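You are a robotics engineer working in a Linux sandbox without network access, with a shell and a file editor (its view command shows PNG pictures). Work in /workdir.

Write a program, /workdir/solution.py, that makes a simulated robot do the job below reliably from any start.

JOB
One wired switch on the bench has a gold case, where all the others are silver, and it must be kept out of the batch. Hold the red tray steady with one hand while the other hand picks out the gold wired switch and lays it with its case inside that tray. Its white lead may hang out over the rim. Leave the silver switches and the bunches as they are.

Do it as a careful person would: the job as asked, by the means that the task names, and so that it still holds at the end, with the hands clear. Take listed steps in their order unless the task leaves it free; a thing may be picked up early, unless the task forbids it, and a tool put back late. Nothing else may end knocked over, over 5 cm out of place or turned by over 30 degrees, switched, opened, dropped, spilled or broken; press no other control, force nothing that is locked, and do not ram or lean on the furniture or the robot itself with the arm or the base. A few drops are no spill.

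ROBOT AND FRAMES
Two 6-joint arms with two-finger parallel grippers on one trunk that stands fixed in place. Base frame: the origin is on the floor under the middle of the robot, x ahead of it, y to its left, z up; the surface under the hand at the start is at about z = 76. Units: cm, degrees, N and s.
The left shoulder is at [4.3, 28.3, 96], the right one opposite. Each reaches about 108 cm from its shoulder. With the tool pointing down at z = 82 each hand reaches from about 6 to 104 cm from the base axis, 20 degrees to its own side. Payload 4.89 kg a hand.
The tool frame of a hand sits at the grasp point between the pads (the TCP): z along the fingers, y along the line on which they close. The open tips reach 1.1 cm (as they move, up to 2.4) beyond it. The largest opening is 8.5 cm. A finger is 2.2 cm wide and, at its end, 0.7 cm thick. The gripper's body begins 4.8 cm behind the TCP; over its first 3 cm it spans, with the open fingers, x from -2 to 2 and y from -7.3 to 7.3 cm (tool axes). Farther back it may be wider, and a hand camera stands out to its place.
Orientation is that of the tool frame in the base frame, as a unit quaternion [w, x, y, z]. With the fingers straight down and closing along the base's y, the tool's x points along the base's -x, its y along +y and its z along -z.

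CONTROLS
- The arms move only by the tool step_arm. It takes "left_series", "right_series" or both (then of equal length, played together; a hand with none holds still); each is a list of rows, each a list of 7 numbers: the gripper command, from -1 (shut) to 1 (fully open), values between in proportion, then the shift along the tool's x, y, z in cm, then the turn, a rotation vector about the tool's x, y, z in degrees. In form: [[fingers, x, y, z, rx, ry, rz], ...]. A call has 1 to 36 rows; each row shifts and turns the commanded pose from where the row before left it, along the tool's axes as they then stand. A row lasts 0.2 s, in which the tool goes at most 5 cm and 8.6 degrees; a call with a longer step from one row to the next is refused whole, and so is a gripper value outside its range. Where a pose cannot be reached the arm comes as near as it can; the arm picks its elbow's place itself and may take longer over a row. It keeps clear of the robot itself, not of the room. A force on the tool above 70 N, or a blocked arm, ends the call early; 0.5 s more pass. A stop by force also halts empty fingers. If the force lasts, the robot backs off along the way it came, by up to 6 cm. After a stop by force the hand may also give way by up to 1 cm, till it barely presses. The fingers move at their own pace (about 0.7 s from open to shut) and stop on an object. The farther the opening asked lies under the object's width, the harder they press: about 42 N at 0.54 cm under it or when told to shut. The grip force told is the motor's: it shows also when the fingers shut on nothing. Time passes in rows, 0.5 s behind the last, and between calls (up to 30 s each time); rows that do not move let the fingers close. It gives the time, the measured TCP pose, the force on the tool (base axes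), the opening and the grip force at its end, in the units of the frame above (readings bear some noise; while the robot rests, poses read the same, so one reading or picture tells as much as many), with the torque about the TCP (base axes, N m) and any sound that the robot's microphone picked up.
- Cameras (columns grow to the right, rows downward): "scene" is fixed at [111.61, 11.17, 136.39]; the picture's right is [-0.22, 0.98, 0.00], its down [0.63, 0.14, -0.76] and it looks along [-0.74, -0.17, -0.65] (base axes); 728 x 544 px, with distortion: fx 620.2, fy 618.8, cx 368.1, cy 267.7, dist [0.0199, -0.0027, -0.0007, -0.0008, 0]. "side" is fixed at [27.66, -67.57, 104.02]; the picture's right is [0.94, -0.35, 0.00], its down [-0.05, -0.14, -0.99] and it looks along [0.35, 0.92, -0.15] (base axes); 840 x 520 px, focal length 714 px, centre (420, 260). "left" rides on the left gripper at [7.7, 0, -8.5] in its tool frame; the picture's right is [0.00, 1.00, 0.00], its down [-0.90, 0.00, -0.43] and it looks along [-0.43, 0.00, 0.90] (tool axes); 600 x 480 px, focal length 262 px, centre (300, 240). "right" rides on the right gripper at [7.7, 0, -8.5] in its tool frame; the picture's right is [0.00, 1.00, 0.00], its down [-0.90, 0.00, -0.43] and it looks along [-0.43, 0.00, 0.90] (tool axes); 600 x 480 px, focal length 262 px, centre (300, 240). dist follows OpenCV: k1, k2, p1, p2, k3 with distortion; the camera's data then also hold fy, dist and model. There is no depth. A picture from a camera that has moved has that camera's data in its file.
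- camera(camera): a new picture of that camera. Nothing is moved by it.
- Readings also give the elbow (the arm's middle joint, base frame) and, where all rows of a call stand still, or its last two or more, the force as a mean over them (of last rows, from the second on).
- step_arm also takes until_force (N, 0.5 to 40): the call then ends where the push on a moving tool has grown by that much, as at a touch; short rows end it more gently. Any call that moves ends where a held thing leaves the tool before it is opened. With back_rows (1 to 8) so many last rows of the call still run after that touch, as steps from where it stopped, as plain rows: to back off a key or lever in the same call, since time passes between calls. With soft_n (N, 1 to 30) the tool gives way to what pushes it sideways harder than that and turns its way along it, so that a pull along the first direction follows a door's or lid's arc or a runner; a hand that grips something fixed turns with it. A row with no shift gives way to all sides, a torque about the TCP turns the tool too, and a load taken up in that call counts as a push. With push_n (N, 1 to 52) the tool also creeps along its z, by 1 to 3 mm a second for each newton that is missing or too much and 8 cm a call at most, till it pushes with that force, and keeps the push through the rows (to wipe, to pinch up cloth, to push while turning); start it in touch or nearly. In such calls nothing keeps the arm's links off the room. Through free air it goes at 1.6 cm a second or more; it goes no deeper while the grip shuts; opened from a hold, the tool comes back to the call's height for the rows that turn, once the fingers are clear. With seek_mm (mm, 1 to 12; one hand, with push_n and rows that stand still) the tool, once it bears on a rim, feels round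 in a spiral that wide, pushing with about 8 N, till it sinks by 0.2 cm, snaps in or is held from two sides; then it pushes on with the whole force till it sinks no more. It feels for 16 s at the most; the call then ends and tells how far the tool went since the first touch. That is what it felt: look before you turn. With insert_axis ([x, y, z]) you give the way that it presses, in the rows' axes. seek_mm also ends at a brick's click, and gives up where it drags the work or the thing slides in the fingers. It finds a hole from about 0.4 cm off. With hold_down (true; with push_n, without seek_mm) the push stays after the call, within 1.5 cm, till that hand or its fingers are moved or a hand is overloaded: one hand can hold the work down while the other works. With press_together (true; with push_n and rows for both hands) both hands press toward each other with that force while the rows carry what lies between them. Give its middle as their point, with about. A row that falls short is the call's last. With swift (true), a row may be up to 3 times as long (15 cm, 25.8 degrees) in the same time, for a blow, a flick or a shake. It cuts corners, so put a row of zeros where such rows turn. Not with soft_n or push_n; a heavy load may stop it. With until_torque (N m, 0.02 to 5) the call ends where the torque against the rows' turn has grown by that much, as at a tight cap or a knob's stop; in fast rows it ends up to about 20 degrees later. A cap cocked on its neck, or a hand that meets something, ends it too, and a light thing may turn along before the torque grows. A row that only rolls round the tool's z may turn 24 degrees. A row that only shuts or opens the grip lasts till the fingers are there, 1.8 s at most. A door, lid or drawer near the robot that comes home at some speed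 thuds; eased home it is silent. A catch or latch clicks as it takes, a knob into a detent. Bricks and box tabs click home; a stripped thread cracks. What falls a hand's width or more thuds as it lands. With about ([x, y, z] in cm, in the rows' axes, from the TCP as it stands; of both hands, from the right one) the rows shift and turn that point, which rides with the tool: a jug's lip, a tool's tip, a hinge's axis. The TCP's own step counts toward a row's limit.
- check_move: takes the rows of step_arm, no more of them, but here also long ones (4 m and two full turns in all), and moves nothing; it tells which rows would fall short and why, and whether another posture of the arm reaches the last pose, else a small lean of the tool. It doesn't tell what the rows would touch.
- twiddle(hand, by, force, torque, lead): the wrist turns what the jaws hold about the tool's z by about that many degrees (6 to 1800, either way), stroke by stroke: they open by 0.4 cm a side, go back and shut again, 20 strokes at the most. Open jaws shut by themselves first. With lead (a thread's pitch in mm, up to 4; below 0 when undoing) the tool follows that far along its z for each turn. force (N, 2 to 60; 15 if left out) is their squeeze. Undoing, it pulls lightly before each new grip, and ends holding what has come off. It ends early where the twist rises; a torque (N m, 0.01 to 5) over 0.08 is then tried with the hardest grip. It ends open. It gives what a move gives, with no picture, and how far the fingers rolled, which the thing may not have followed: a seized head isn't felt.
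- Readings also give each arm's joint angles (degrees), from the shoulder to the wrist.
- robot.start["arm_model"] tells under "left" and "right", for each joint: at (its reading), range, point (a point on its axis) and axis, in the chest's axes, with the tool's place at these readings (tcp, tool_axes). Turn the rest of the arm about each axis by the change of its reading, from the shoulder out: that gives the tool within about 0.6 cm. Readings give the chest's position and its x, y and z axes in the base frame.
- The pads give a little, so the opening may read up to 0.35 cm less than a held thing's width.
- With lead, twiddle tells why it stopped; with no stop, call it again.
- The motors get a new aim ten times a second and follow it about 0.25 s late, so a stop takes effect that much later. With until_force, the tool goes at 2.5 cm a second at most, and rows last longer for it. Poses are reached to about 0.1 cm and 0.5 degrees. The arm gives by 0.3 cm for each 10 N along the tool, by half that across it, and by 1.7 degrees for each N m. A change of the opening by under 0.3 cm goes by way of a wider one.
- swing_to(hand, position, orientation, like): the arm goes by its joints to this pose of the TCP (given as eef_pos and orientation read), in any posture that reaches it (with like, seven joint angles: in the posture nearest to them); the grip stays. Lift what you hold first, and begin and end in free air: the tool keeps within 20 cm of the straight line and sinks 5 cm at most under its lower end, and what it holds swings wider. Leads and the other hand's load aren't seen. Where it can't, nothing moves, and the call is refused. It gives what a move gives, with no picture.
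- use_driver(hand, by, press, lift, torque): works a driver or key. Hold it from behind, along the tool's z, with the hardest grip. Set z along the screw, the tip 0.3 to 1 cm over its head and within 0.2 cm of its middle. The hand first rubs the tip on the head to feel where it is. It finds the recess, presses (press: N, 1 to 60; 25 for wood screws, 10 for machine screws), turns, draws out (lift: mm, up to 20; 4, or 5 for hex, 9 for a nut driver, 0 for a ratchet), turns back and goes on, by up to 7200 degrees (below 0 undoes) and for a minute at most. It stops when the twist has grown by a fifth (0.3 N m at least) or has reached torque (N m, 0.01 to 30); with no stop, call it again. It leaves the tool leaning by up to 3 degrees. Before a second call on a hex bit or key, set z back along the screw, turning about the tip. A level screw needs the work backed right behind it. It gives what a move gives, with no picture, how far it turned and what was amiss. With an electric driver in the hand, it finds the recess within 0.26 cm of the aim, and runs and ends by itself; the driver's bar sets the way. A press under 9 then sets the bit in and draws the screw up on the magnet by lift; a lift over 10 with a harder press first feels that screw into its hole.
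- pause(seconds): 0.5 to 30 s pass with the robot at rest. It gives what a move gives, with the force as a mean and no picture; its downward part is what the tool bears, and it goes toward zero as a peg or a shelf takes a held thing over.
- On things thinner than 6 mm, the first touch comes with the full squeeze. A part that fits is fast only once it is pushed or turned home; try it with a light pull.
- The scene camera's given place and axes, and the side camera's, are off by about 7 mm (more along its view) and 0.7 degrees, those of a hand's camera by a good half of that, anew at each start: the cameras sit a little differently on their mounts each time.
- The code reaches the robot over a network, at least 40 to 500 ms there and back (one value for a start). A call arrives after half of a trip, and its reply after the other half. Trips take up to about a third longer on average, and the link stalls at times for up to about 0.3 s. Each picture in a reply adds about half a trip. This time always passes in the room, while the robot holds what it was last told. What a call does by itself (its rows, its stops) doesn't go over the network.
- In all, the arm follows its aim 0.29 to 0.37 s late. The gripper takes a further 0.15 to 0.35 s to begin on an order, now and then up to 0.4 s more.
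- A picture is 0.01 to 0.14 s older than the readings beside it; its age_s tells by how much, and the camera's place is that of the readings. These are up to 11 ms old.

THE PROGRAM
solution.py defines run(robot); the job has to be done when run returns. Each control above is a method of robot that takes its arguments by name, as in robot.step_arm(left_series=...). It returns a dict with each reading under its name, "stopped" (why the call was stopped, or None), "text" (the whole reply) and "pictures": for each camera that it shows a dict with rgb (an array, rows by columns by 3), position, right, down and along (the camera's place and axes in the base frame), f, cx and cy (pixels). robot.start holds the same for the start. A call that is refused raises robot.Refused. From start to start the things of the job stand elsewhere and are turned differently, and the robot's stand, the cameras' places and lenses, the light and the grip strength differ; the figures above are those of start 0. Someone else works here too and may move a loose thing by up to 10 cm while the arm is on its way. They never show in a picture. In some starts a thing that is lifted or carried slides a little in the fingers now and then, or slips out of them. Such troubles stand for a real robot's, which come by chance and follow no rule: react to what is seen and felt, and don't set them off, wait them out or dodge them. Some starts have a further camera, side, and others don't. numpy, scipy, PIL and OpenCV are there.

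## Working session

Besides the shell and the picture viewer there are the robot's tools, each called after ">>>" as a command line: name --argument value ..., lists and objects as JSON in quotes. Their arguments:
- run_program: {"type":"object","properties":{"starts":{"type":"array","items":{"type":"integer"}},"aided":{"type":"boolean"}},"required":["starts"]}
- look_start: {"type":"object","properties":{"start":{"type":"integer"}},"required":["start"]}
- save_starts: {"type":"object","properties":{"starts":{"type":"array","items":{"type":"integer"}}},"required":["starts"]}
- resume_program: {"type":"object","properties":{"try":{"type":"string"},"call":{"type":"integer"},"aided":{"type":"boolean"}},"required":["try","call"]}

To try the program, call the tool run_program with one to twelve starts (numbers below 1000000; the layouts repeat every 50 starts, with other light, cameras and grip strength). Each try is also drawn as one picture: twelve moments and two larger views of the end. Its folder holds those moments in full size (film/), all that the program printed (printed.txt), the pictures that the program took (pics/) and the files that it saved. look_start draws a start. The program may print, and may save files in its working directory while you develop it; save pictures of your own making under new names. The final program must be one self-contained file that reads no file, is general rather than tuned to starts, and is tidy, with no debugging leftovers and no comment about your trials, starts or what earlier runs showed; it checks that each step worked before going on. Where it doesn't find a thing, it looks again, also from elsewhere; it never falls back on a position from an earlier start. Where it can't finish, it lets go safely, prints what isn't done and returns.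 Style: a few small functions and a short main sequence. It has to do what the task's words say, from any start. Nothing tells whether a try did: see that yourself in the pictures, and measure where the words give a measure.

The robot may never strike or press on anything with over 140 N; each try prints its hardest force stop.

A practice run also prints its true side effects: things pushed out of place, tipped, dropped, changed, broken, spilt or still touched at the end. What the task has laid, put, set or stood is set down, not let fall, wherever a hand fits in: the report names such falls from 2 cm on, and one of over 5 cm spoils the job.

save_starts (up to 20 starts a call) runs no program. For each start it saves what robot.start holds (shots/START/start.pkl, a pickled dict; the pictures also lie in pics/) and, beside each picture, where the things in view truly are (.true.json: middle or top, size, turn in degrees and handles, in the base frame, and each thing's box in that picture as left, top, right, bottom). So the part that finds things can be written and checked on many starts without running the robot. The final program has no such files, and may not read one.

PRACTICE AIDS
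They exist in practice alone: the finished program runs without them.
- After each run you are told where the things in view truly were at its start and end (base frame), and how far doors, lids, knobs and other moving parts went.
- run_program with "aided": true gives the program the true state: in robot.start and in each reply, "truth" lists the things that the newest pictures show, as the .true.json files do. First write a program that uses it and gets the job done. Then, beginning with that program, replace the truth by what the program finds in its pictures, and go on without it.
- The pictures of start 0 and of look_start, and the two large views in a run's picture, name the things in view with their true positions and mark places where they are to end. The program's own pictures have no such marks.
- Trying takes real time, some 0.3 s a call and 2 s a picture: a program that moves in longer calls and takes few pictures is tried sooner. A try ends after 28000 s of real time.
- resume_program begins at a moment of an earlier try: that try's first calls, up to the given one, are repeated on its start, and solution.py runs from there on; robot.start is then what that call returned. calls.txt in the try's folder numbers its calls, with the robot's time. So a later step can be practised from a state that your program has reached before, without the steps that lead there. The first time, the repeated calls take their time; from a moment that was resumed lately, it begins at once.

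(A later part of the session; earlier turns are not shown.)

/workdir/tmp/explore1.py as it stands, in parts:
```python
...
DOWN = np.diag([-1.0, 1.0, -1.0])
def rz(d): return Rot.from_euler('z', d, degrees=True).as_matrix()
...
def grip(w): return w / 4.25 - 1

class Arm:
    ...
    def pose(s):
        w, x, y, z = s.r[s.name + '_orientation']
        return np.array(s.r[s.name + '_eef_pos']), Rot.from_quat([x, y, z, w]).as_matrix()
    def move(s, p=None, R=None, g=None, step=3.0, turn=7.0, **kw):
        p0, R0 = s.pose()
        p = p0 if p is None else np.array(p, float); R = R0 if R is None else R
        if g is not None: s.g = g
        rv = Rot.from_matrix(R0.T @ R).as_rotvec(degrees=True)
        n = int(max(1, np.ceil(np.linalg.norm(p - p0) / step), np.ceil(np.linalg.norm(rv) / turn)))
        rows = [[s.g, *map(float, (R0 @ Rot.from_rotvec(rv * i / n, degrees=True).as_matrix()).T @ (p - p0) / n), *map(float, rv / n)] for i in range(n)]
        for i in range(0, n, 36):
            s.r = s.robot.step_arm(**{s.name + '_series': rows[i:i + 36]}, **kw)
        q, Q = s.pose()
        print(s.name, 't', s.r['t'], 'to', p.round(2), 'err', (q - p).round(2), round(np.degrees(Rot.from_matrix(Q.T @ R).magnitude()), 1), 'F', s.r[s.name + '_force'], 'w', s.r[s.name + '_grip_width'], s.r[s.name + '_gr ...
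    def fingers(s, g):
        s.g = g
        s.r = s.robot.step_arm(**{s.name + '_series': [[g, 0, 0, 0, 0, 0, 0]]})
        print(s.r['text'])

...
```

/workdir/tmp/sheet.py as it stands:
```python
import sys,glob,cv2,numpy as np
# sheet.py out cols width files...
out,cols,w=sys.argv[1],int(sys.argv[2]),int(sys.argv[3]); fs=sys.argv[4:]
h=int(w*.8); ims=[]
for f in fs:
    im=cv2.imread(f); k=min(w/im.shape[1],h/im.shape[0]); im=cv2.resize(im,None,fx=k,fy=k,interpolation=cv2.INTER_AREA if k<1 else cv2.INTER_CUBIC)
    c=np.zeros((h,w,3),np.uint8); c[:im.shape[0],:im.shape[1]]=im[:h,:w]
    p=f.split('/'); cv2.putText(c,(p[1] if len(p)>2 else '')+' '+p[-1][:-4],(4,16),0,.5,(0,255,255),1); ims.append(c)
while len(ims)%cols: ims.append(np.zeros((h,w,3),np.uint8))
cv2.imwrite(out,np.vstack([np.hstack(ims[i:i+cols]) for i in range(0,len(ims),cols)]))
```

View /workdir/tmp/ortho.png

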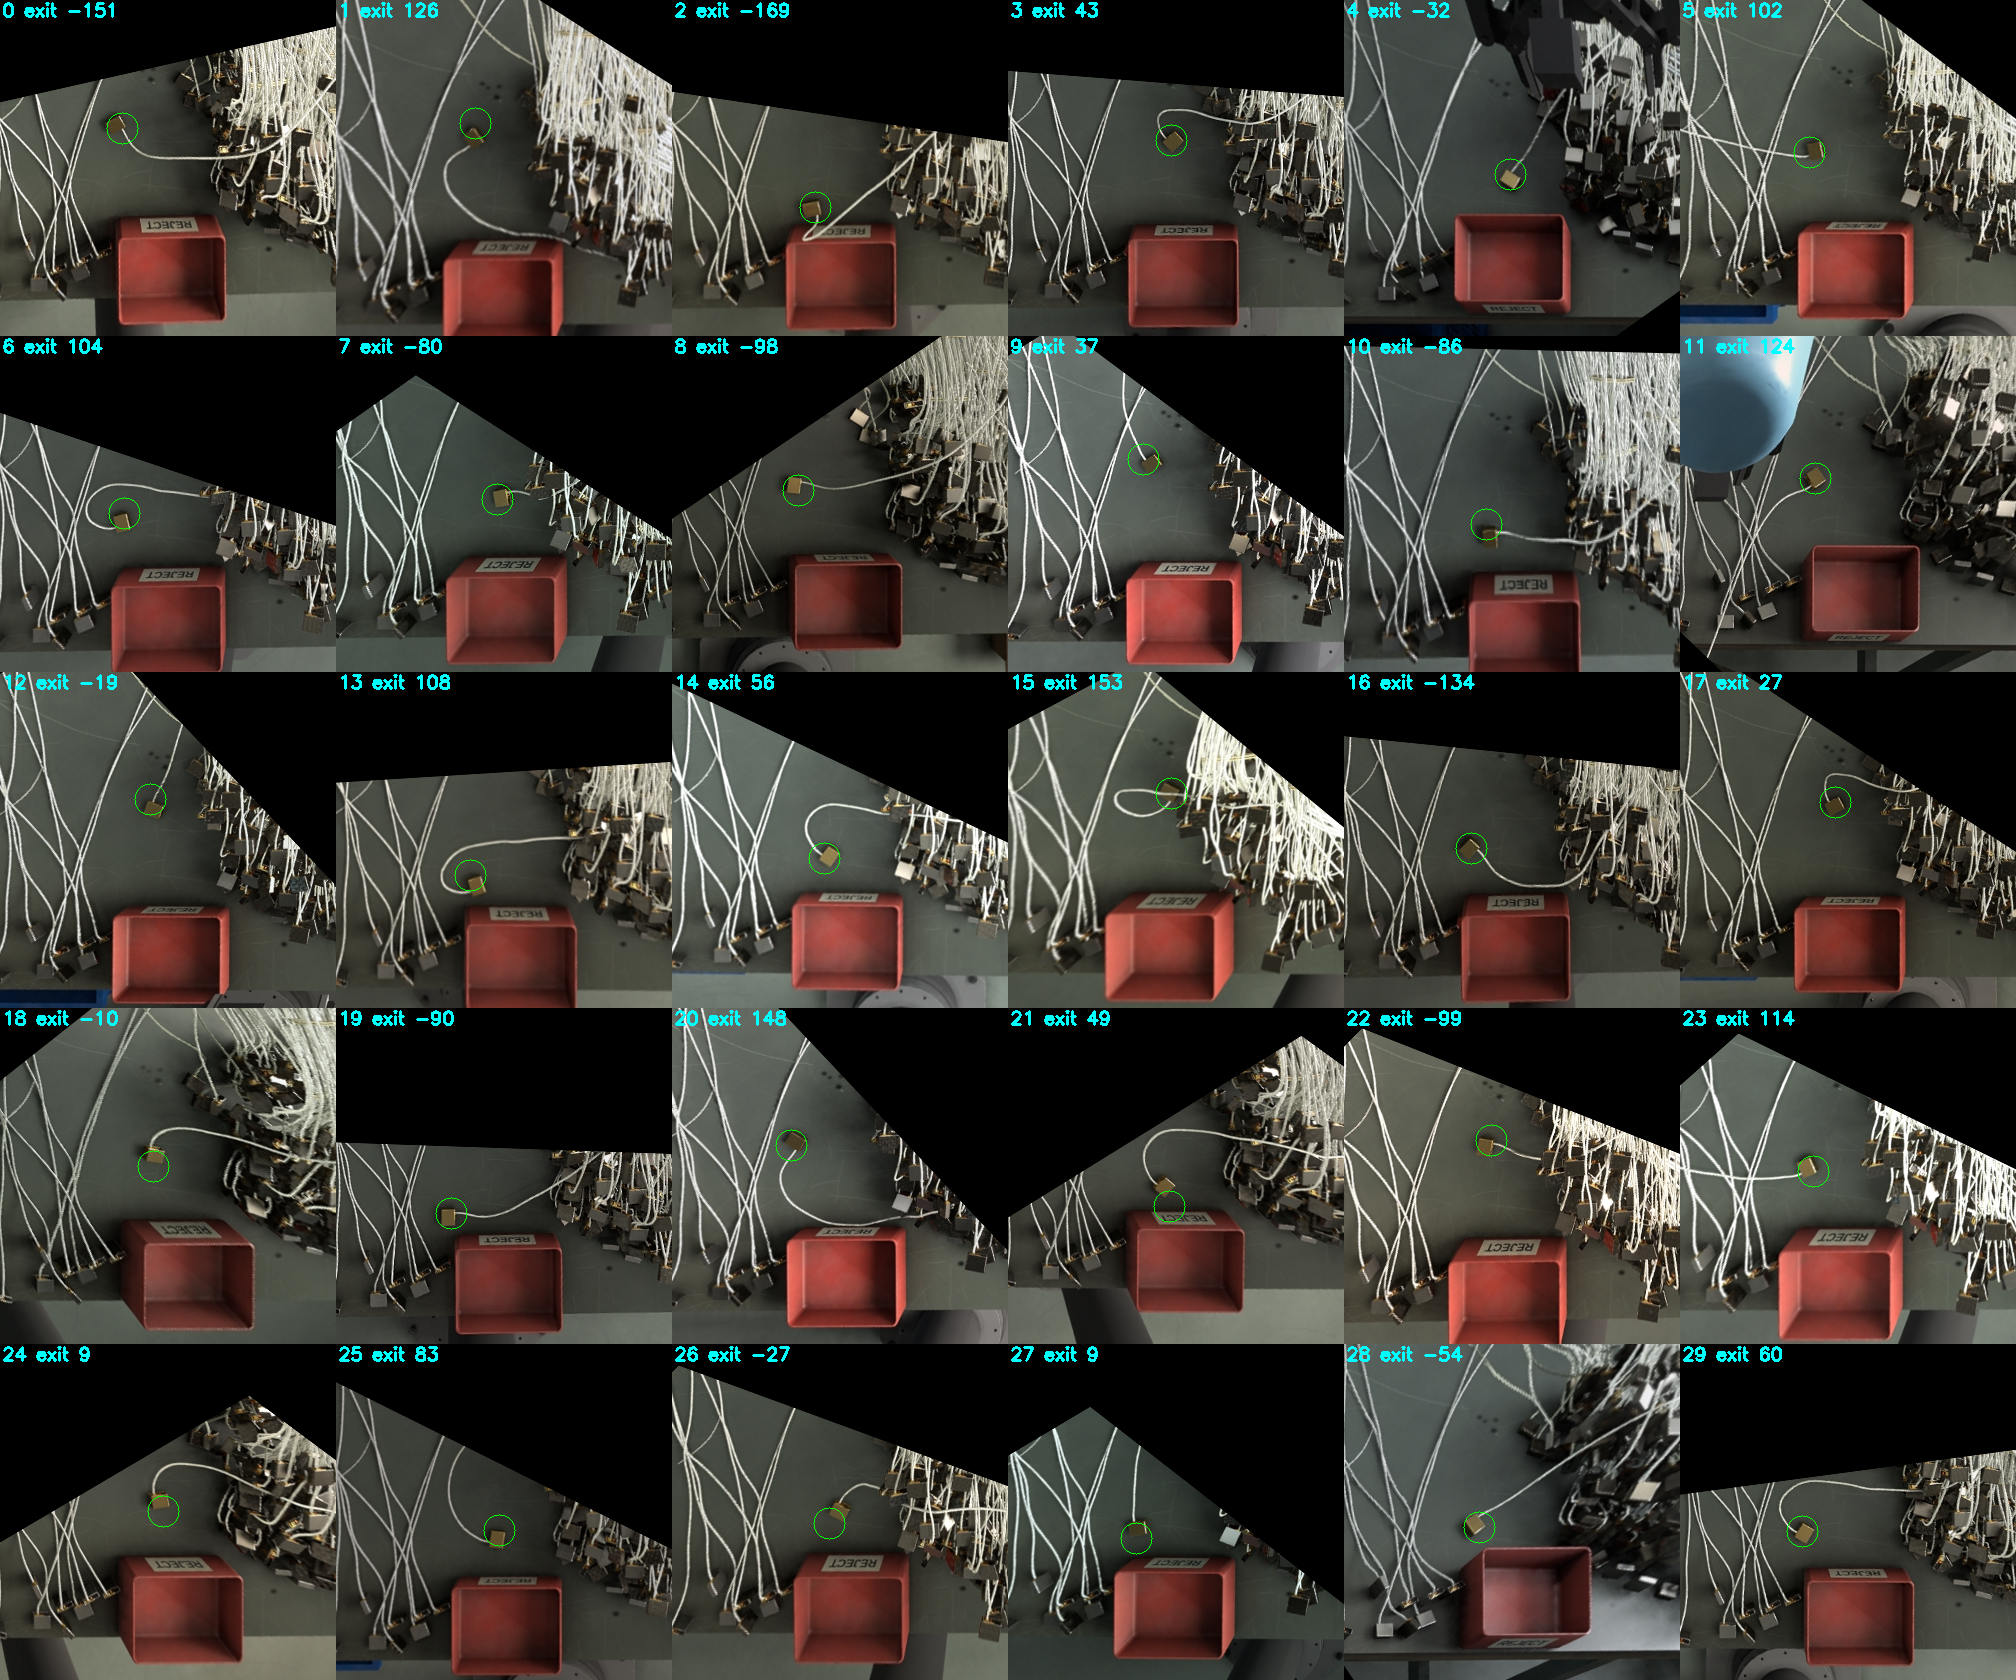

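```bash
cd /workdir; python3 - <<'E'
s=open('tmp/explore1.py').read()
s=s[:s.index('def run')]
s=s.replace("print(s.r['text'])","print(s.name,'fingers',s.r[s.name+'_grip_width'],s.r[s.name+'_grasp_force'],s.r[s.name+'_force'],file=LOG,flush=True)").replace("s.r[s.name + '_joint angles'])","s.r[s.name + '_joint angles'],file=LOG,flush=True)")
s+='''
LOG = open('log.txt', 'w')
def rx(d): return Rot.from_euler('x', d, degrees=True).as_matrix()
def truth(r):
    T = r['truth']
    return [t for t in T if t['name'] == 'wired switch' and t['tilt'] == 0 and abs(t['centre'][2] - 76.4) < .05 and t['centre'][0] > TRAY[0] + 6][0]
def run(robot):
    global TRAY
    L, R = Arm(robot, 'left'), Arm(robot, 'right')
    T = robot.start['truth']
    TRAY = tray = np.array([t for t in T if t['name'] == 'parts tray'][0]['centre'])
    gold = truth(robot.start)
    Rh = rx(-50) @ rz(90) @ DOWN
    hold = np.array([tray[0] - 5.85, tray[1] + 3.2, 79.8])
    L.move([tray[0] + 7.7, tray[1], 94], DOWN)
    r = robot.camera(camera='left')
    TRAY = tray = np.array([t for t in r['truth'] if t['name'] == 'parts tray'][0]['centre'])
    L.move(hold + [0, 0, 8], Rh, grip(3.5))
    r = robot.camera(camera='left')
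    TRAY = tray = np.array([t for t in r['truth'] if t['name'] == 'parts tray'][0]['centre'])
    hold = np.array([tray[0] - 5.85, tray[1] + 3.2, 79.8])
    L.move(hold + [0, 0, 8], Rh, grip(3.5))
    L.move(hold, Rh, until_force=5)
    L.fingers(-1)
    robot.camera(camera='left')
    c = np.array(gold['centre'])
    R.move([c[0] + 7.7, c[1], 92], DOWN)
    gold = truth(robot.camera(camera='right')); c = np.array(gold['centre'])
    R.move([c[0], c[1] - 7.7, 92], rz(-90) @ DOWN)
    gold = truth(robot.camera(camera='right')); c = np.array(gold['centre'])
    psi = (gold['yaw'] + 90 + 160) % 180 - 160
    Rg = rz(psi) @ DOWN
    R.move([c[0], c[1], 92], Rg, grip(4))
    R.move([c[0], c[1], 83], Rg)
    gold = truth(robot.camera(camera='right')); c = np.array(gold['centre'])
    R.move([c[0], c[1], 79.5], Rg)
    R.move([c[0], c[1], 77.5], Rg, step=0.25, until_force=3)
    R.move(R.pose()[0] + [0, 0, 0.25], Rg)
    R.fingers(-1)
    R.move([c[0], c[1], 83.3], Rg)
    robot.camera(camera='right')
    put = np.array([tray[0] + .5, tray[1] - 2, 83.3])
    R.move(put, Rg, step=1.5)
    robot.camera(camera='right')
    R.move([*put[:2], 80], Rg)
    R.move([*put[:2], 78], Rg, step=0.25, until_force=3)
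    robot.camera(camera='scene'); robot.camera(camera='side'); robot.camera(camera='left')
    R.fingers(grip(3.6))
    R.move([*put[:2], 90], Rg)
    R.move([tray[0] + 7.7, tray[1] - 2, 94], DOWN)
    robot.camera(camera='right'); robot.camera(camera='left')
    L.fingers(grip(3.5))
    L.move(hold + [0, 0, 8], Rh)
    L.move(hold + [0, 15, 18], DOWN)
    R.move([tray[0] + 7.7, tray[1] - 15, 100], DOWN)
'''
open('solution.py','w').write(s); open('tmp/explore2.py','w').write(s)
E
```

```text
(no output)
```

>>> run_program --starts '[1,6,11,19]' --aided true

```text
start 1: the program ran to its end; ended at 49 s after 37 calls; force stops 1, the hardest at 89 N; side effects: none; picture: runs/005_start1/film.png
truly, at the start (base frame, cm): wired switch middle [76.6, 4.1, 76.4], turned 36.0 degrees; parts tray middle [56.2, -1.0, 78.0], turned -90.0 degrees; red parts tray top [56.2, -1.0, 76.3], turned -90.0 degrees; wired switch middle [62.8, -20.4, 87.0], turned -100.0 degrees; wired switch middle [63.1, -21.3, 86.2], turned -76.0 degrees; wired switch middle [64.6, -25.6, 85.8], turned -72.0 degrees; wired switch middle [68.6, -20.2, 85.7], turned -75.0 degrees; wired switch middle [65.6, -18.1, 82.6], turned -93.0 degrees; wired switch middle [70.1, -23.5, 85.8], turned -91.0 degrees; wired switch middle [70.6, -18.9, 84.9], turned -109.0 degrees; wired switch middle [64.7, -17.5, 81.6], turned -105.0 degrees; wired switch middle [71.5, -17.4, 84.3], turned -88.0 degrees; wired switch middle [67.9, -12.9, 81.9], turned -106.0 degrees; wired switch middle [73.0, -13.0, 84.9], turned -87.0 degrees; wired switch middle [68.0, -13.0, 81.1], turned -112.0 degrees; wired switch middle [74.4, -13.6, 84.3], turned -117.0 degrees
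truly, at the end (base frame, cm): wired switch middle [53.5, -1.2, 77.8], turned 77.0 degrees; parts tray middle [56.8, -0.8, 78.0], turned -91.0 degrees; red parts tray top [56.8, -0.8, 76.3], turned -91.0 degrees; wired switch middle [62.8, -20.4, 87.0], turned -100.0 degrees; wired switch middle [63.2, -21.2, 86.2], turned -76.0 degrees; wired switch middle [68.6, -20.2, 85.7], turned -75.0 degrees; wired switch middle [70.6, -18.9, 84.9], turned -109.0 degrees; wired switch middle [64.6, -25.6, 85.8], turned -72.0 degrees; wired switch middle [70.1, -23.5, 85.8], turned -91.0 degrees; wired switch middle [71.5, -17.4, 84.3], turned -88.0 degrees; wired switch middle [65.6, -18.1, 82.6], turned -93.0 degrees; wired switch middle [73.0, -13.0, 84.9], turned -87.0 degrees; wired switch middle [64.7, -17.5, 81.6], turned -105.0 degrees; wired switch middle [67.9, -12.9, 81.9], turned -106.0 degrees; wired switch middle [74.4, -13.6, 84.3], turned -118.0 degrees; wired switch middle [68.1, -13.0, 81.1], turned -112.0 degrees

start 6: the program ran to its end; ended at 51 s after 37 calls; force stops 0; side effects: none; picture: runs/005_start6/film.png
truly, at the start (base frame, cm): wired switch middle [63.8, 1.2, 76.4], turned 14.0 degrees; parts tray middle [51.2, -6.0, 78.0], turned -90.0 degrees; red parts tray top [51.2, -6.0, 76.3], turned -90.0 degrees; wired switch middle [57.8, -25.4, 87.0], turned -100.0 degrees; wired switch middle [58.1, -26.2, 86.2], turned -76.0 degrees; wired switch middle [59.6, -30.6, 85.8], turned -72.0 degrees; wired switch middle [63.6, -25.2, 85.7], turned -75.0 degrees; wired switch middle [65.1, -28.5, 85.8], turned -91.0 degrees; wired switch middle [65.6, -23.9, 84.9], turned -109.0 degrees; wired switch middle [60.6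, -23.1, 82.6], turned -93.0 degrees; wired switch middle [56.4, -40.1, 84.3], turned -47.0 degrees; wired switch middle [66.5, -22.4, 84.3], turned -88.0 degrees; wired switch middle [59.7, -22.5, 81.6], turned -105.0 degrees; wired switch middle [57.7, -35.0, 80.5], turned -159.0 degrees; switch lead middle [70.4, -29.1, 84.1]; switch lead middle [71.4, -27.8, 84.5]
truly, at the end (base frame, cm): wired switch middle [52.0, -7.5, 77.0], turned 28.0 degrees; parts tray middle [51.3, -6.0, 78.0], turned -90.0 degrees; red parts tray top [51.3, -6.0, 76.3], turned -90.0 degrees; wired switch middle [57.8, -25.4, 87.0], turned -100.0 degrees; wired switch middle [58.2, -26.2, 86.2], turned -76.0 degrees; wired switch middle [63.6, -25.2, 85.7], turned -75.0 degrees; wired switch middle [65.6, -23.9, 84.9], turned -109.0 degrees; wired switch middle [59.6, -30.6, 85.8], turned -72.0 degrees; wired switch middle [65.1, -28.5, 85.8], turned -91.0 degrees; wired switch middle [66.5, -22.4, 84.3], turned -88.0 degrees; wired switch middle [60.6, -23.1, 82.6], turned -93.0 degrees; wired switch middle [68.0, -18.0, 84.9], turned -87.0 degrees; wired switch middle [59.7, -22.5, 81.6], turned -105.0 degrees; wired switch middle [62.9, -17.9, 81.9], turned -106.0 degrees; wired switch middle [69.4, -18.6, 84.3], turned -118.0 degrees; wired switch middle [63.0, -18.0, 81.1], turned -112.0 degrees

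start 11: the program ran to its end; ended at 54 s after 37 calls; force stops 1, the hardest at 88 N; side effects: none; picture: runs/005_start11/film.png
truly, at the start (base frame, cm): wired switch middle [73.9, -0.3, 76.4], turned 34.0 degrees; parts tray middle [56.2, -6.0, 78.0], turned -90.0 degrees; red parts tray top [56.2, -6.0, 76.3], turned -90.0 degrees; wired switch middle [62.7, -25.4, 87.0], turned -100.0 degrees; wired switch middle [63.1, -26.3, 86.2], turned -76.0 degrees; wired switch middle [64.6, -30.6, 85.8], turned -72.0 degrees; wired switch middle [68.6, -25.2, 85.7], turned -75.0 degrees; wired switch middle [70.1, -28.5, 85.8], turned -91.0 degrees; wired switch middle [61.4, -40.1, 84.3], turned -47.0 degrees; wired switch middle [70.6, -23.9, 84.9], turned -109.0 degrees; wired switch middle [65.6, -23.1, 82.6], turned -93.0 degrees; wired switch middle [64.7, -22.5, 81.6], turned -105.0 degrees; wired switch middle [62.7, -35.0, 80.5], turned -159.0 degrees; wired switch middle [71.5, -22.4, 84.3], turned -88.0 degrees; wired switch middle [61.0, -28.7, 78.9], turned -81.0 degrees; wired switch middle [52.4, 19.3, 76.9], turned -103.0 degrees
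truly, at the end (base frame, cm): wired switch middle [57.5, -7.9, 77.3], turned 14.0 degrees; parts tray middle [56.7, -5.9, 78.0], turned -91.0 degrees; red parts tray top [56.7, -5.9, 76.3], turned -91.0 degrees; wired switch middle [62.8, -25.4, 87.0], turned -100.0 degrees; wired switch middle [63.2, -26.2, 86.2], turned -76.0 degrees; wired switch middle [68.6, -25.2, 85.7], turned -75.0 degrees; wired switch middle [70.6, -23.9, 84.9], turned -109.0 degrees; wired switch middle [64.6, -30.6, 85.8], turned -72.0 degrees; wired switch middle [70.1, -28.5, 85.8], turned -91.0 degrees; wired switch middle [71.5, -22.4, 84.3], turned -88.0 degrees; wired switch middle [65.6, -23.1, 82.6], turned -93.0 degrees; wired switch middle [73.0, -18.0, 84.9], turned -87.0 degrees; wired switch middle [64.7, -22.5, 81.6], turned -105.0 degrees; wired switch middle [67.9, -17.9, 81.9], turned -106.0 degrees; wired switch middle [74.4, -18.6, 84.3], turned -118.0 degrees; wired switch middle [68.0, -18.0, 81.1], turned -112.0 degrees

start 19: the program ran to its end; ended at 57 s after 37 calls; force stops 0; side effects: none; picture: runs/005_start19/film.png
truly, at the start (base frame, cm): wired switch middle [59.9, 7.5, 76.4], turned 180.0 degrees; parts tray middle [51.2, -1.0, 78.0], turned -90.0 degrees; red parts tray top [51.2, -1.0, 76.3], turned -90.0 degrees; wired switch middle [57.8, -20.4, 87.0], turned -100.0 degrees; wired switch middle [58.1, -21.2, 86.2], turned -76.0 degrees; wired switch middle [63.6, -20.2, 85.7], turned -75.0 degrees; wired switch middle [65.6, -18.9, 84.9], turned -109.0 degrees; wired switch middle [65.1, -23.5, 85.8], turned -91.0 degrees; wired switch middle [59.6, -25.6, 85.8], turned -72.0 degrees; wired switch middle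 [66.5, -17.4, 84.3], turned -88.0 degrees; wired switch middle [68.0, -13.0, 84.9], turned -87.0 degrees; wired switch middle [60.6, -18.1, 82.6], turned -93.0 degrees; wired switch middle [69.4, -13.6, 84.3], turned -117.0 degrees; wired switch middle [59.7, -17.5, 81.6], turned -105.0 degrees; wired switch middle [62.9, -12.9, 81.9], turned -106.0 degrees; wired switch middle [74.3, -11.8, 86.6], turned -88.0 degrees
truly, at the end (base frame, cm): wired switch middle [50.9, -0.8, 76.9], turned -162.0 degrees; parts tray middle [51.1, -1.0, 78.0], turned -90.0 degrees; red parts tray top [51.1, -1.0, 76.3], turned -90.0 degrees; wired switch middle [57.8, -20.4, 87.0], turned -100.0 degrees; wired switch middle [58.2, -21.3, 86.2], turned -75.0 degrees; wired switch middle [63.6, -20.2, 85.6], turned -75.0 degrees; wired switch middle [65.6, -18.9, 84.9], turned -109.0 degrees; wired switch middle [59.6, -25.6, 85.8], turned -72.0 degrees; wired switch middle [65.1, -23.5, 85.8], turned -91.0 degrees; wired switch middle [66.5, -17.4, 84.3], turned -88.0 degrees; wired switch middle [60.6, -18.1, 82.6], turned -93.0 degrees; wired switch middle [68.0, -13.0, 84.9], turned -87.0 degrees; wired switch middle [59.7, -17.5, 81.6], turned -105.0 degrees; wired switch middle [62.9, -12.9, 81.9], turned -106.0 degrees; wired switch middle [69.5, -13.6, 84.3], turned -118.0 degrees; wired switch middle [63.1, -13.0, 81.1], turned -112.0 degrees
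```

```bash
cd /workdir; ls runs/005_start1; for s in 1 11 19; do echo == $s; cut -c1-175 runs/005_start$s/log.txt | sed 's/; the commanded.*//; s/the force on the tool changed by as much as was asked/touch/' | sed -n '4,5p;10,21p'; done; ls runs/005_start1/pics/*.png | xargs -n1 basename | tr '\n' ' '
python3 tmp/sheet.py tmp/s.png 4 480 $(for r in 1 6 11 19; do p=runs/005_start$r/pics; ls $p/*_scene.png | tail -1;  ls $p/*_side.png | tail -1; ls $p/*_right.png | tail -2; done)
```

```text
calls.txt
film
film.png
log.txt
pics
printed.txt
solution.py
== 1
left t 11.5 to [50.35  2.2  79.8 ] err [0.04 0.06 0.01] 0.3 F [-0.7, -0.5, -0.4] w 3.5 0.0 None [] [9.7, 35.7, 0.0, 125.3, 172.1, 41.0, 105.0]
left fingers 0.29 32.5 [-0.2, 0.1, 0.0]
right t 24.2 to [76.6  4.1 79.5] err [0.13 0.1  0.13] 0.2 F [0.0, 0.5, 0.7] w 4.04 0.0 None [] [24.1, 59.7, 0.0, 50.6, 110.3, 90.1, 77.9]
right t 26.2 to [76.6  4.1 77.5] err [-0.23  0.2   0.75] 0.5 F [0.4, 0.4, 1.2] w 3.97 0.0 stopped in row 7 (right hand): touch;
right t 27.0 to [76.37  4.3  78.5 ] err [-0.03 -0.01  0.07] 0.2 F [-0.6, 0.4, -0.8] w 3.98 0.0 None [] [24.2, 59.9, 0.0, 51.9, 111.8, 90.1, 78.1]
right fingers 2.42 37.2 [-0.5, -0.1, -0.1]
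right t 29.6 to [76.6  4.1 83.3] err [-0.04 -0.03  0.16] 0.2 F [0.4, 0.1, -0.1] w 2.42 37.2 None [] [24.0, 57.2, 0.0, 49.7, 106.8, 90.1, 77.9]
right t 33.3 to [56.7 -3.  83.3] err [ 0.12  0.   -0.35] 2.5 F [11.8, 4.0, 0.5] w 2.42 36.6 None [] [25.3, 32.3, 0.0, 96.4, 127.1, 89.8, 81.3]
right t 34.3 to [56.7 -3.  80. ] err [ 0.35 -0.12  0.66] 2.1 F [14.6, 1.9, 8.3] w 2.42 37.0 None [] [24.5, 34.1, 0.0, 97.9, 131.0, 88.0, 78.6]
right t 36.2 to [56.7 -3.  78. ] err [-0.12  0.02  0.98] 3.2 F [-0.1, -0.8, 0.5] w 2.42 36.5 stopped in row 7 (right hand): the force on the tool changed by as much as was ask
right fingers 3.59 0.1 [-0.2, 0.0, 0.0]
right t 39.2 to [56.7 -3.  90. ] err [-0.27 -0.85 -6.02] 9.4 F [-0.8, 0.0, -4.7] w 3.59 0.1 stopped in row 4 (left hand): the force on the tool passed its limit at 89 N (the r
right t 41.5 to [63.9 -3.  94. ] err [ 0.18 -0.23  0.02] 2.2 F [0.9, 0.4, 0.2] w 3.59 0.1 None [] [21.9, 31.3, 0.0, 79.6, 110.1, 87.9, 21.8]
left fingers 3.49 0.0 [0.1, -0.6, -0.3]
== 11
left t 12.0 to [50.35 -2.8  79.8 ] err [-0.02  0.07  0.04] 0.4 F [0.7, -0.7, -0.9] w 3.51 0.0 None [] [15.6, 38.7, 0.0, 121.0, 177.9, 42.8, 113.6]
left fingers 0.29 24.6 [-0.9, 0.2, 0.3]
right t 25.9 to [73.9 -0.3 79.5] err [ 0.01 -0.2  -0.12] 0.5 F [0.5, 0.7, 0.0] w 3.99 0.1 None [] [21.8, 52.4, 0.0, 65.7, 118.5, 90.1, 78.0]
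right t 27.8 to [73.9 -0.3 77.5] err [-0.04 -0.25  0.76] 0.4 F [0.3, 0.3, -0.6] w 3.99 0.1 stopped in row 6 (right hand): touch
right t 28.8 to [73.86 -0.55 78.51] err [ 0.    0.01 -0.04] 0.5 F [0.2, -0.3, 0.5] w 3.99 0.1 None [] [21.8, 53.2, 0.0, 65.6, 118.8, 90.3, 78.1]
right fingers 2.4 30.1 [-0.9, 0.3, 0.1]
right t 31.4 to [73.9 -0.3 83.3] err [-0.07  0.1  -0.28] 0.2 F [0.1, 0.8, -0.2] w 2.4 29.3 None [] [21.9, 50.3, 0.0, 63.6, 113.9, 89.9, 78.1]
right t 35.0 to [56.7 -8.  83.3] err [0.1  0.14 0.23] 1.7 F [8.2, 3.8, 0.2] w 2.4 30.0 None [] [21.2, 28.6, 0.0, 101.8, 129.2, 89.9, 78.4]
right t 36.4 to [56.7 -8.  80. ] err [-0.09 -0.16  0.01] 1.9 F [-0.7, 0.6, 0.9] w 2.4 29.8 None [] [21.0, 31.0, 0.0, 105.5, 137.7, 89.8, 75.6]
right t 38.5 to [56.7 -8.  78. ] err [ 0.04 -0.18  0.83] 1.0 F [0.0, -0.5, 1.6] w 2.4 30.0 stopped in row 7 (right hand): touch
right fingers 3.62 0.1 [0.0, 0.2, -0.2]
right t 42.4 to [56.7 -8.  90. ] err [-0.08 -0.99 -5.58] 9.4 F [-0.6, -0.1, -5.4] w 3.62 0.0 stopped in row 4 (left hand): the force on the tool passed its limit at 88 N (the 
right t 45.0 to [63.9 -8.  94. ] err [ 0.28 -0.07 -0.2 ] 2.6 F [0.1, 0.0, -0.4] w 3.62 0.1 None [] [17.9, 28.2, 0.0, 84.7, 111.9, 87.7, 17.8]
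left fingers 3.5 0.1 [0.4, -0.8, -1.2]
== 19
left t 12.9 to [45.35  2.2  79.8 ] err [-0.08  0.01  0.04] 0.3 F [-0.7, 0.3, 0.1] w 3.49 0.1 None [] [10.9, 33.9, 0.0, 132.6, 179.2, 41.1, 106.5]
left fingers 0.27 19.3 [0.2, 0.1, -0.4]
right t 26.6 to [59.9  7.5 79.5] err [-0.08 -0.05 -0.08] 0.3 F [-0.1, -0.7, -0.4] w 4.02 0.0 None [] [32.0, 44.5, 0.0, 80.9, 125.7, 89.9, 122.1]
right t 28.7 to [59.9  7.5 77.5] err [-0.05  0.02  0.88] 0.5 F [-1.4, -0.1, 0.4] w 4.04 0.5 stopped in row 7 (right hand): the force on the tool changed by as much as was aske
right t 29.8 to [59.85  7.52 78.63] err [-0.03 -0.07 -0.05] 0.4 F [-0.2, 0.4, 0.3] w 4.0 0.1 None [] [32.1, 45.3, 0.0, 80.7, 126.0, 90.3, 122.3]
right fingers 2.41 23.5 [0.3, 0.0, -0.2]
right t 32.6 to [59.9  7.5 83.3] err [-0.09  0.01  0.12] 0.4 F [-0.4, 0.1, 0.0] w 2.41 23.8 None [] [32.0, 41.8, 0.0, 78.9, 120.4, 90.0, 122.2]
right t 35.6 to [51.7 -3.  83.3] err [ 0.15  0.08 -0.2 ] 0.2 F [-0.5, -0.2, 0.6] w 2.41 23.8 None [] [27.6, 27.6, 0.0, 104.5, 132.1, 89.9, 117.7]
right t 37.2 to [51.7 -3.  80. ] err [ 0.02 -0.07 -0.05] 0.6 F [0.6, 0.5, 0.8] w 2.41 24.1 None [] [27.6, 30.5, 0.0, 106.2, 136.9, 90.2, 117.2]
right t 39.2 to [51.7 -3.  78. ] err [0.07 0.02 1.13] 0.3 F [0.4, 0.0, 1.2] w 2.41 24.1 stopped in row 6 (right hand): touch; t
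right fingers 3.62 0.0 [0.4, 0.1, 0.1]
right t 43.8 to [51.7 -3.  90. ] err [-0.21 -0.04  0.  ] 0.3 F [0.7, 0.5, -0.4] w 3.62 0.1 None [] [27.7, 21.4, 0.0, 101.7, 123.2, 90.2, 117.7]
right t 47.2 to [58.9 -3.  94. ] err [0.14 0.   0.08] 0.3 F [0.5, 0.3, -0.1] w 3.62 0.0 None [] [24.5, 26.1, 0.0, 87.8, 113.8, 89.8, 24.4]
left fingers 3.5 0.0 [-0.5, -0.7, 0.4]
000_left.png 000_right.png 000_scene.png 000_side.png 002_left.png 005_left.png 010_left.png 012_right.png 015_right.png 018_right.png 025_right.png 028_right.png 031_scene.png 032_side.png 033_left.png 038_right.png 039_left.png 
```

View /workdir/tmp/s.png

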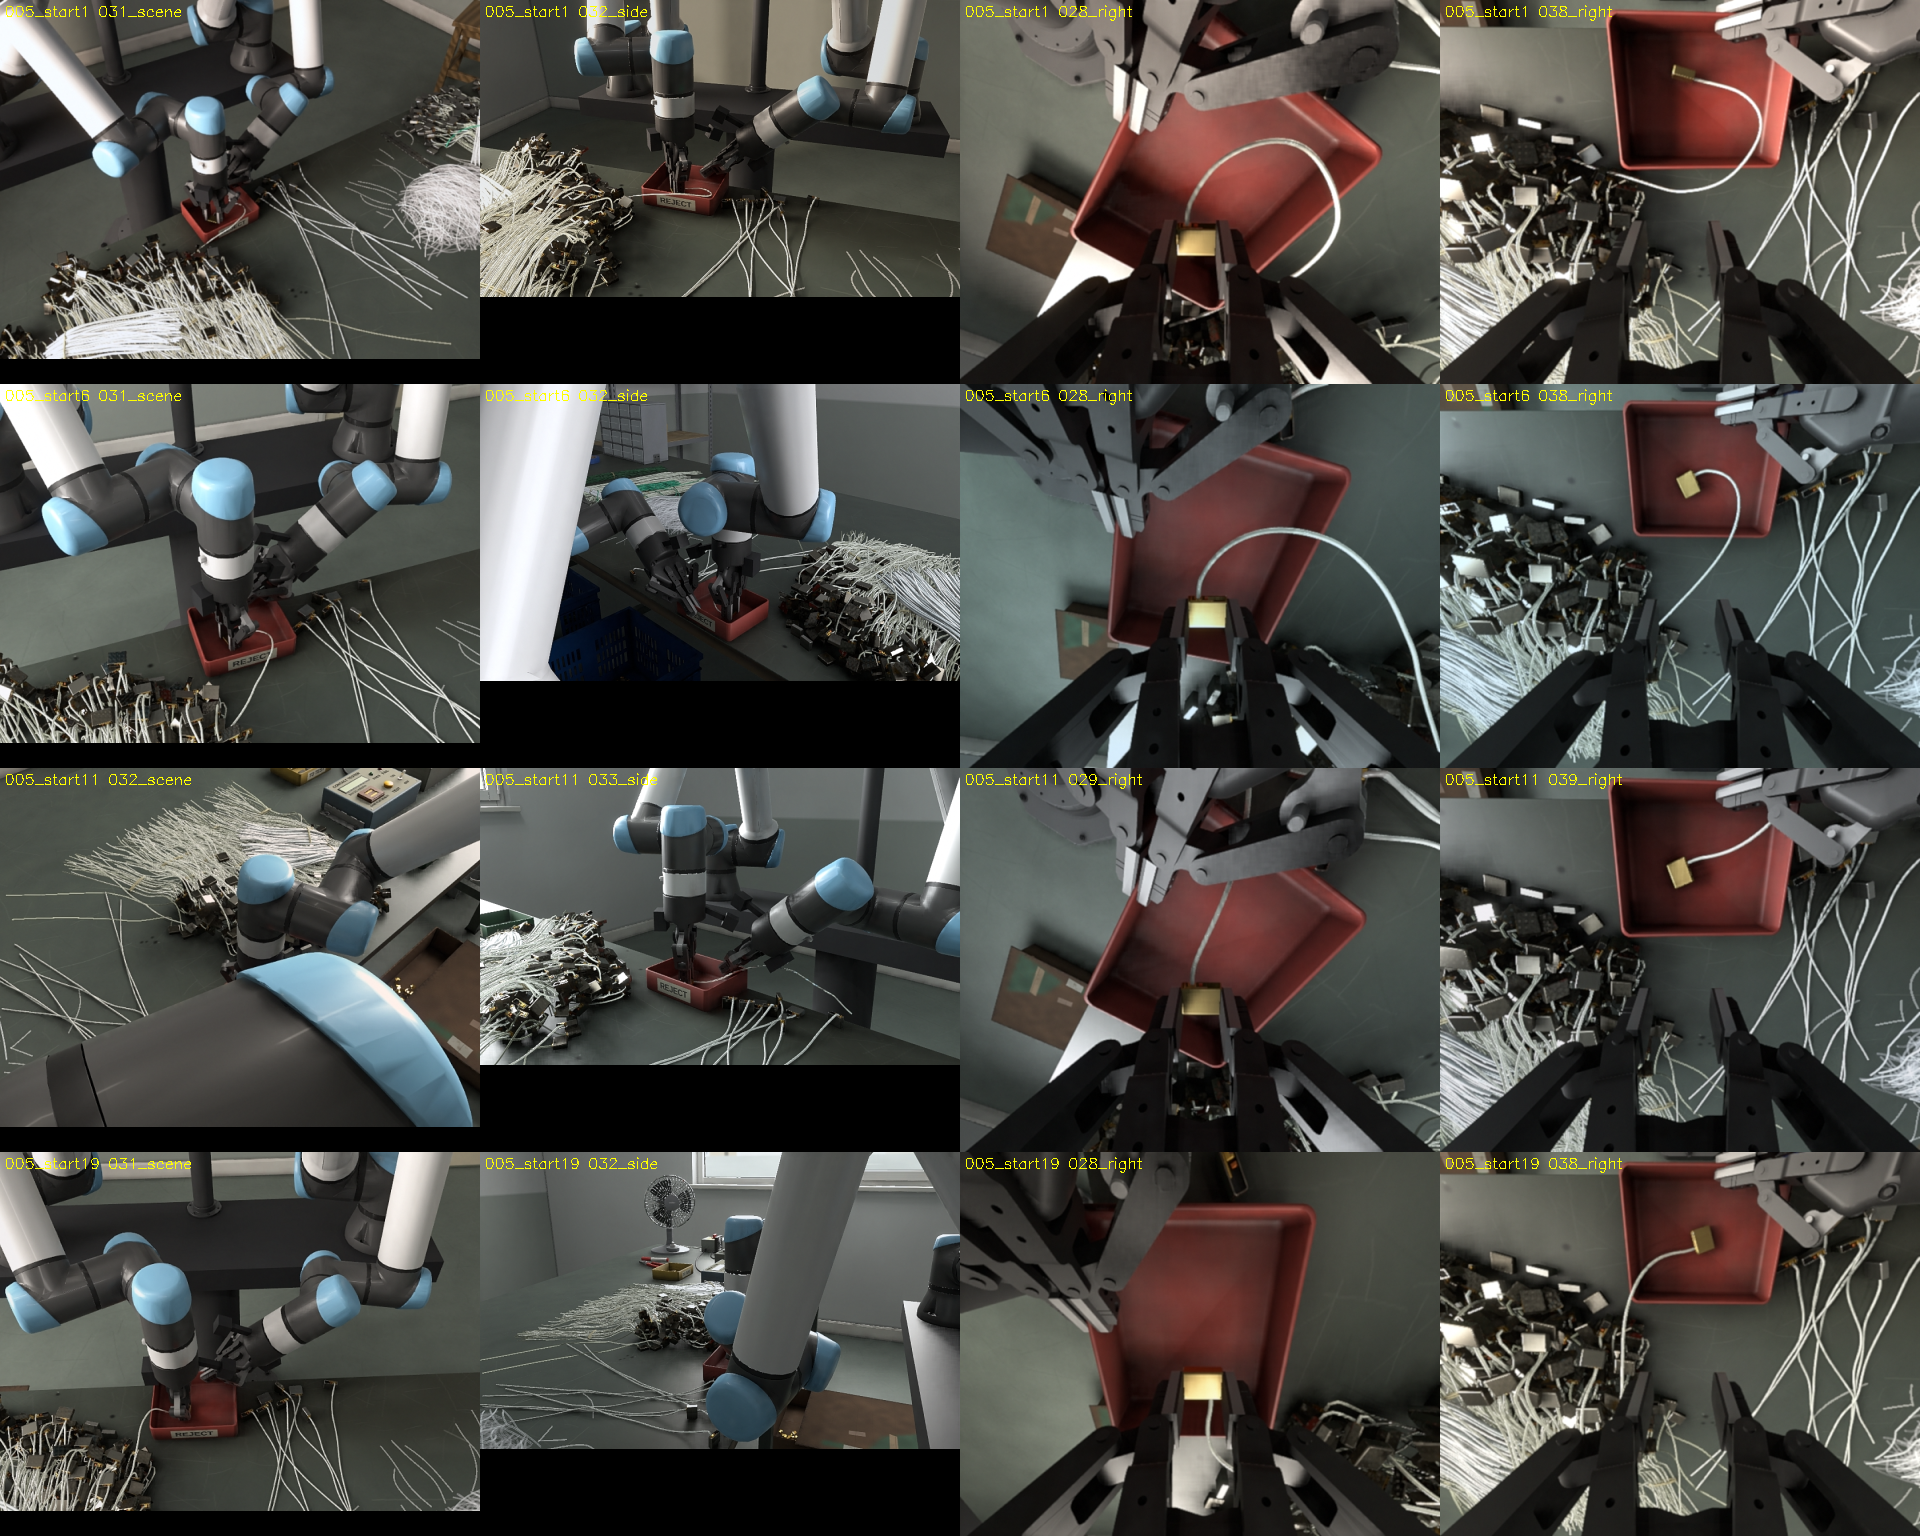

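```bash
cd /workdir; cat > tmp/col.py <<'E'
import pickle,json,numpy as np,cv2
def proj(p,X):
    d=X-p['position']; z=d@p['along']
    return p['cx']+p['f']*(d@p['right'])/z, p['cy']+p['f']*(d@p['down'])/z
for s in range(30):
    d=pickle.load(open(f'shots/{s}/start.pkl','rb'))
    out=f'{s:2d}'
    for c in ['scene','left','right']:
        T=json.load(open(f'shots/{s}/pics/000_{c}.true.json'))['things']
        g0=json.load(open(f'shots/{s}/pics/000_scene.true.json'))['things'][0]
        g=[t for t in T if t.get('centre')==g0['centre']]
        if not g: out+=' | '+' '*40; continue
        b=g[0]['box']; u,v=(b[0]+b[2])//2,(b[1]+b[3])//2
        im=d['pictures'][c]['rgb'].astype(float)
        px=np.median(im[v-2:v+3,u-2:u+3].reshape(-1,3),0)
        L=np.log(im+12); yel=L[...,1]-L[...,2]; red=L[...,0]-L[...,1]
        l=np.log(px+12)
        out+=f' | {px[0]:3.0f} {px[1]:3.0f} {px[2]:3.0f} y{l[1]-l[2]:5.2f} r{l[0]-l[1]:5.2f} m{np.median(yel):5.2f}{np.median(red):6.2f}'
    print(out)
E
python3 tmp/col.py
```

```text
Traceback (most recent call last):
  File "/workdir/tmp/col.py", line 13, in <module>
    b=g[0]['box']; u,v=(b[0]+b[2])//2,(b[1]+b[3])//2
      ~~~~^^^^^^^
KeyError: 'box'
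```

```bash
cd /workdir; sed -i "s/if t.get('centre')==g0\['centre'\]\]/if t.get('centre')==g0['centre'] and 'box' in t]/" tmp/col.py; python3 tmp/col.py
```

```text
 0 |  80  65  36 y 0.47 r 0.18 m 0.11  0.00 |                                          |  97  78  45 y 0.46 r 0.19 m 0.10  0.02
 1 |  65  55  32 y 0.42 r 0.14 m 0.08  0.00 |  88  71  42 y 0.43 r 0.19 m 0.12  0.02 | 111  97  62 y 0.39 r 0.12 m 0.10  0.02
 2 |  92  69  39 y 0.46 r 0.25 m 0.13  0.01 | 227 214 159 y 0.28 r 0.06 m 0.13  0.04 |  94  78  43 y 0.49 r 0.16 m 0.13  0.00
 3 |  82  70  41 y 0.44 r 0.14 m 0.08 -0.03 |                                          |                                         
 4 | 147 131  87 y 0.37 r 0.11 m 0.04 -0.05 | 186 153  96 y 0.42 r 0.18 m 0.06  0.02 | 141 113  70 y 0.42 r 0.20 m 0.08  0.06
 5 |  74  64  36 y 0.46 r 0.12 m 0.10 -0.03 | 101  90  56 y 0.41 r 0.10 m 0.08 -0.05 | 127 110  70 y 0.40 r 0.13 m 0.07 -0.01
 6 |  99  85  51 y 0.43 r 0.13 m 0.07 -0.01 | 213 179 111 y 0.44 r 0.16 m 0.10  0.00 |  88  83  53 y 0.38 r 0.05 m 0.02 -0.10
 7 | 100  90  55 y 0.42 r 0.09 m 0.08 -0.08 | 141 110  63 y 0.49 r 0.23 m 0.13  0.05 | 139 118  76 y 0.39 r 0.15 m 0.06  0.01
 8 | 127 102  58 y 0.49 r 0.20 m 0.11  0.00 | 105  89  53 y 0.44 r 0.15 m 0.08 -0.03 |  75  64  36 y 0.46 r 0.14 m 0.09  0.00
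 9 |  79  70  45 y 0.36 r 0.10 m 0.04 -0.03 | 204 165 109 y 0.38 r 0.20 m 0.08  0.04 | 106  91  62 y 0.33 r 0.14 m 0.04  0.00
10 |  61  50  29 y 0.41 r 0.16 m 0.03 -0.04 | 255 255 208 y 0.19 r 0.00 m 0.04 -0.03 |  65  55  32 y 0.42 r 0.14 m 0.04 -0.02
11 | 104  87  52 y 0.44 r 0.16 m 0.08 -0.01 | 117 101  60 y 0.45 r 0.13 m 0.08 -0.04 | 104  92  57 y 0.41 r 0.11 m 0.04 -0.04
12 |  84  72  43 y 0.42 r 0.13 m 0.09 -0.03 | 182 150  92 y 0.44 r 0.18 m 0.10  0.01 | 158 132  81 y 0.44 r 0.17 m 0.11  0.02
13 | 107  84  47 y 0.49 r 0.21 m 0.10  0.00 | 255 242 165 y 0.36 r 0.05 m 0.08 -0.01 |  95  79  47 y 0.43 r 0.16 m 0.07  0.00
14 | 147 128  79 y 0.43 r 0.13 m 0.07 -0.05 | 240 231 169 y 0.29 r 0.04 m 0.06 -0.05 | 114  95  57 y 0.44 r 0.16 m 0.08  0.00
15 |  84  72  43 y 0.42 r 0.13 m 0.12 -0.01 | 108  90  53 y 0.45 r 0.16 m 0.12  0.00 |  94  83  49 y 0.44 r 0.11 m 0.09 -0.05
16 |  76  64  38 y 0.42 r 0.15 m 0.10  0.00 | 194 163 100 y 0.45 r 0.16 m 0.11  0.01 |  89  78  45 y 0.46 r 0.12 m 0.09 -0.05
17 |  70  57  31 y 0.47 r 0.17 m 0.13  0.00 | 122  97  55 y 0.49 r 0.21 m 0.14  0.03 | 121  95  55 y 0.47 r 0.22 m 0.15  0.05
18 | 112  95  58 y 0.42 r 0.15 m 0.08 -0.04 | 115 104  64 y 0.42 r 0.09 m 0.07 -0.07 | 146 128  78 y 0.44 r 0.12 m 0.11 -0.01
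19 | 101  84  49 y 0.45 r 0.16 m 0.07  0.00 | 245 211 136 y 0.41 r 0.14 m 0.08 -0.02 |  95  79  46 y 0.45 r 0.16 m 0.10  0.00
20 |  72  61  37 y 0.40 r 0.14 m 0.07 -0.02 | 220 188 124 y 0.39 r 0.15 m 0.06  0.00 |  73  64  43 y 0.32 r 0.11 m 0.03 -0.02
21 | 107  86  50 y 0.46 r 0.19 m 0.08  0.01 | 214 184 118 y 0.41 r 0.14 m 0.08 -0.01 |  95  83  49 y 0.44 r 0.12 m 0.07 -0.03
22 | 102  82  46 y 0.48 r 0.19 m 0.12  0.04 | 127 106  64 y 0.44 r 0.16 m 0.09 -0.01 |  94  80  46 y 0.46 r 0.14 m 0.09 -0.01
23 | 130 111  66 y 0.46 r 0.14 m 0.07 -0.03 | 189 166 105 y 0.42 r 0.12 m 0.07 -0.03 | 113  96  57 y 0.45 r 0.15 m 0.08  0.00
24 | 113  92  54 y 0.45 r 0.18 m 0.13  0.02 | 142 122  76 y 0.42 r 0.14 m 0.06 -0.03 | 130 113  72 y 0.40 r 0.13 m 0.07 -0.02
25 |  97  79  44 y 0.49 r 0.18 m 0.10  0.00 | 231 240 205 y 0.15 r-0.04 m 0.08 -0.04 | 150 131  81 y 0.43 r 0.12 m 0.10  0.00
26 |  99  84  50 y 0.44 r 0.15 m 0.10  0.00 | 214 185 119 y 0.41 r 0.14 m 0.07 -0.02 | 110  91  53 y 0.46 r 0.17 m 0.10  0.01
27 |  61  56  31 y 0.46 r 0.07 m 0.08 -0.09 | 101  83  49 y 0.44 r 0.17 m 0.13  0.00 |  69  58  33 y 0.44 r 0.15 m 0.11  0.00
28 | 126 108  71 y 0.37 r 0.14 m 0.03 -0.05 | 245 248 189 y 0.26 r-0.01 m 0.05 -0.08 | 146 129  79 y 0.44 r 0.11 m 0.01 -0.06
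29 | 126 106  62 y 0.47 r 0.16 m 0.09 -0.01 | 186 164 109 y 0.37 r 0.12 m 0.05 -0.05 | 135 119  74 y 0.42 r 0.12 m 0.06 -0.05
```

```bash
cd /workdir; python3 tmp/sheet.py tmp/s.png 5 400 $(for r in 1 6 11 19; do p=runs/005_start$r/pics; ls $p/*_left.png | sed -n '2,3p'; ls $p/*_right.png | sed -n '2,4p'; done)
```

```text
(no output)
```

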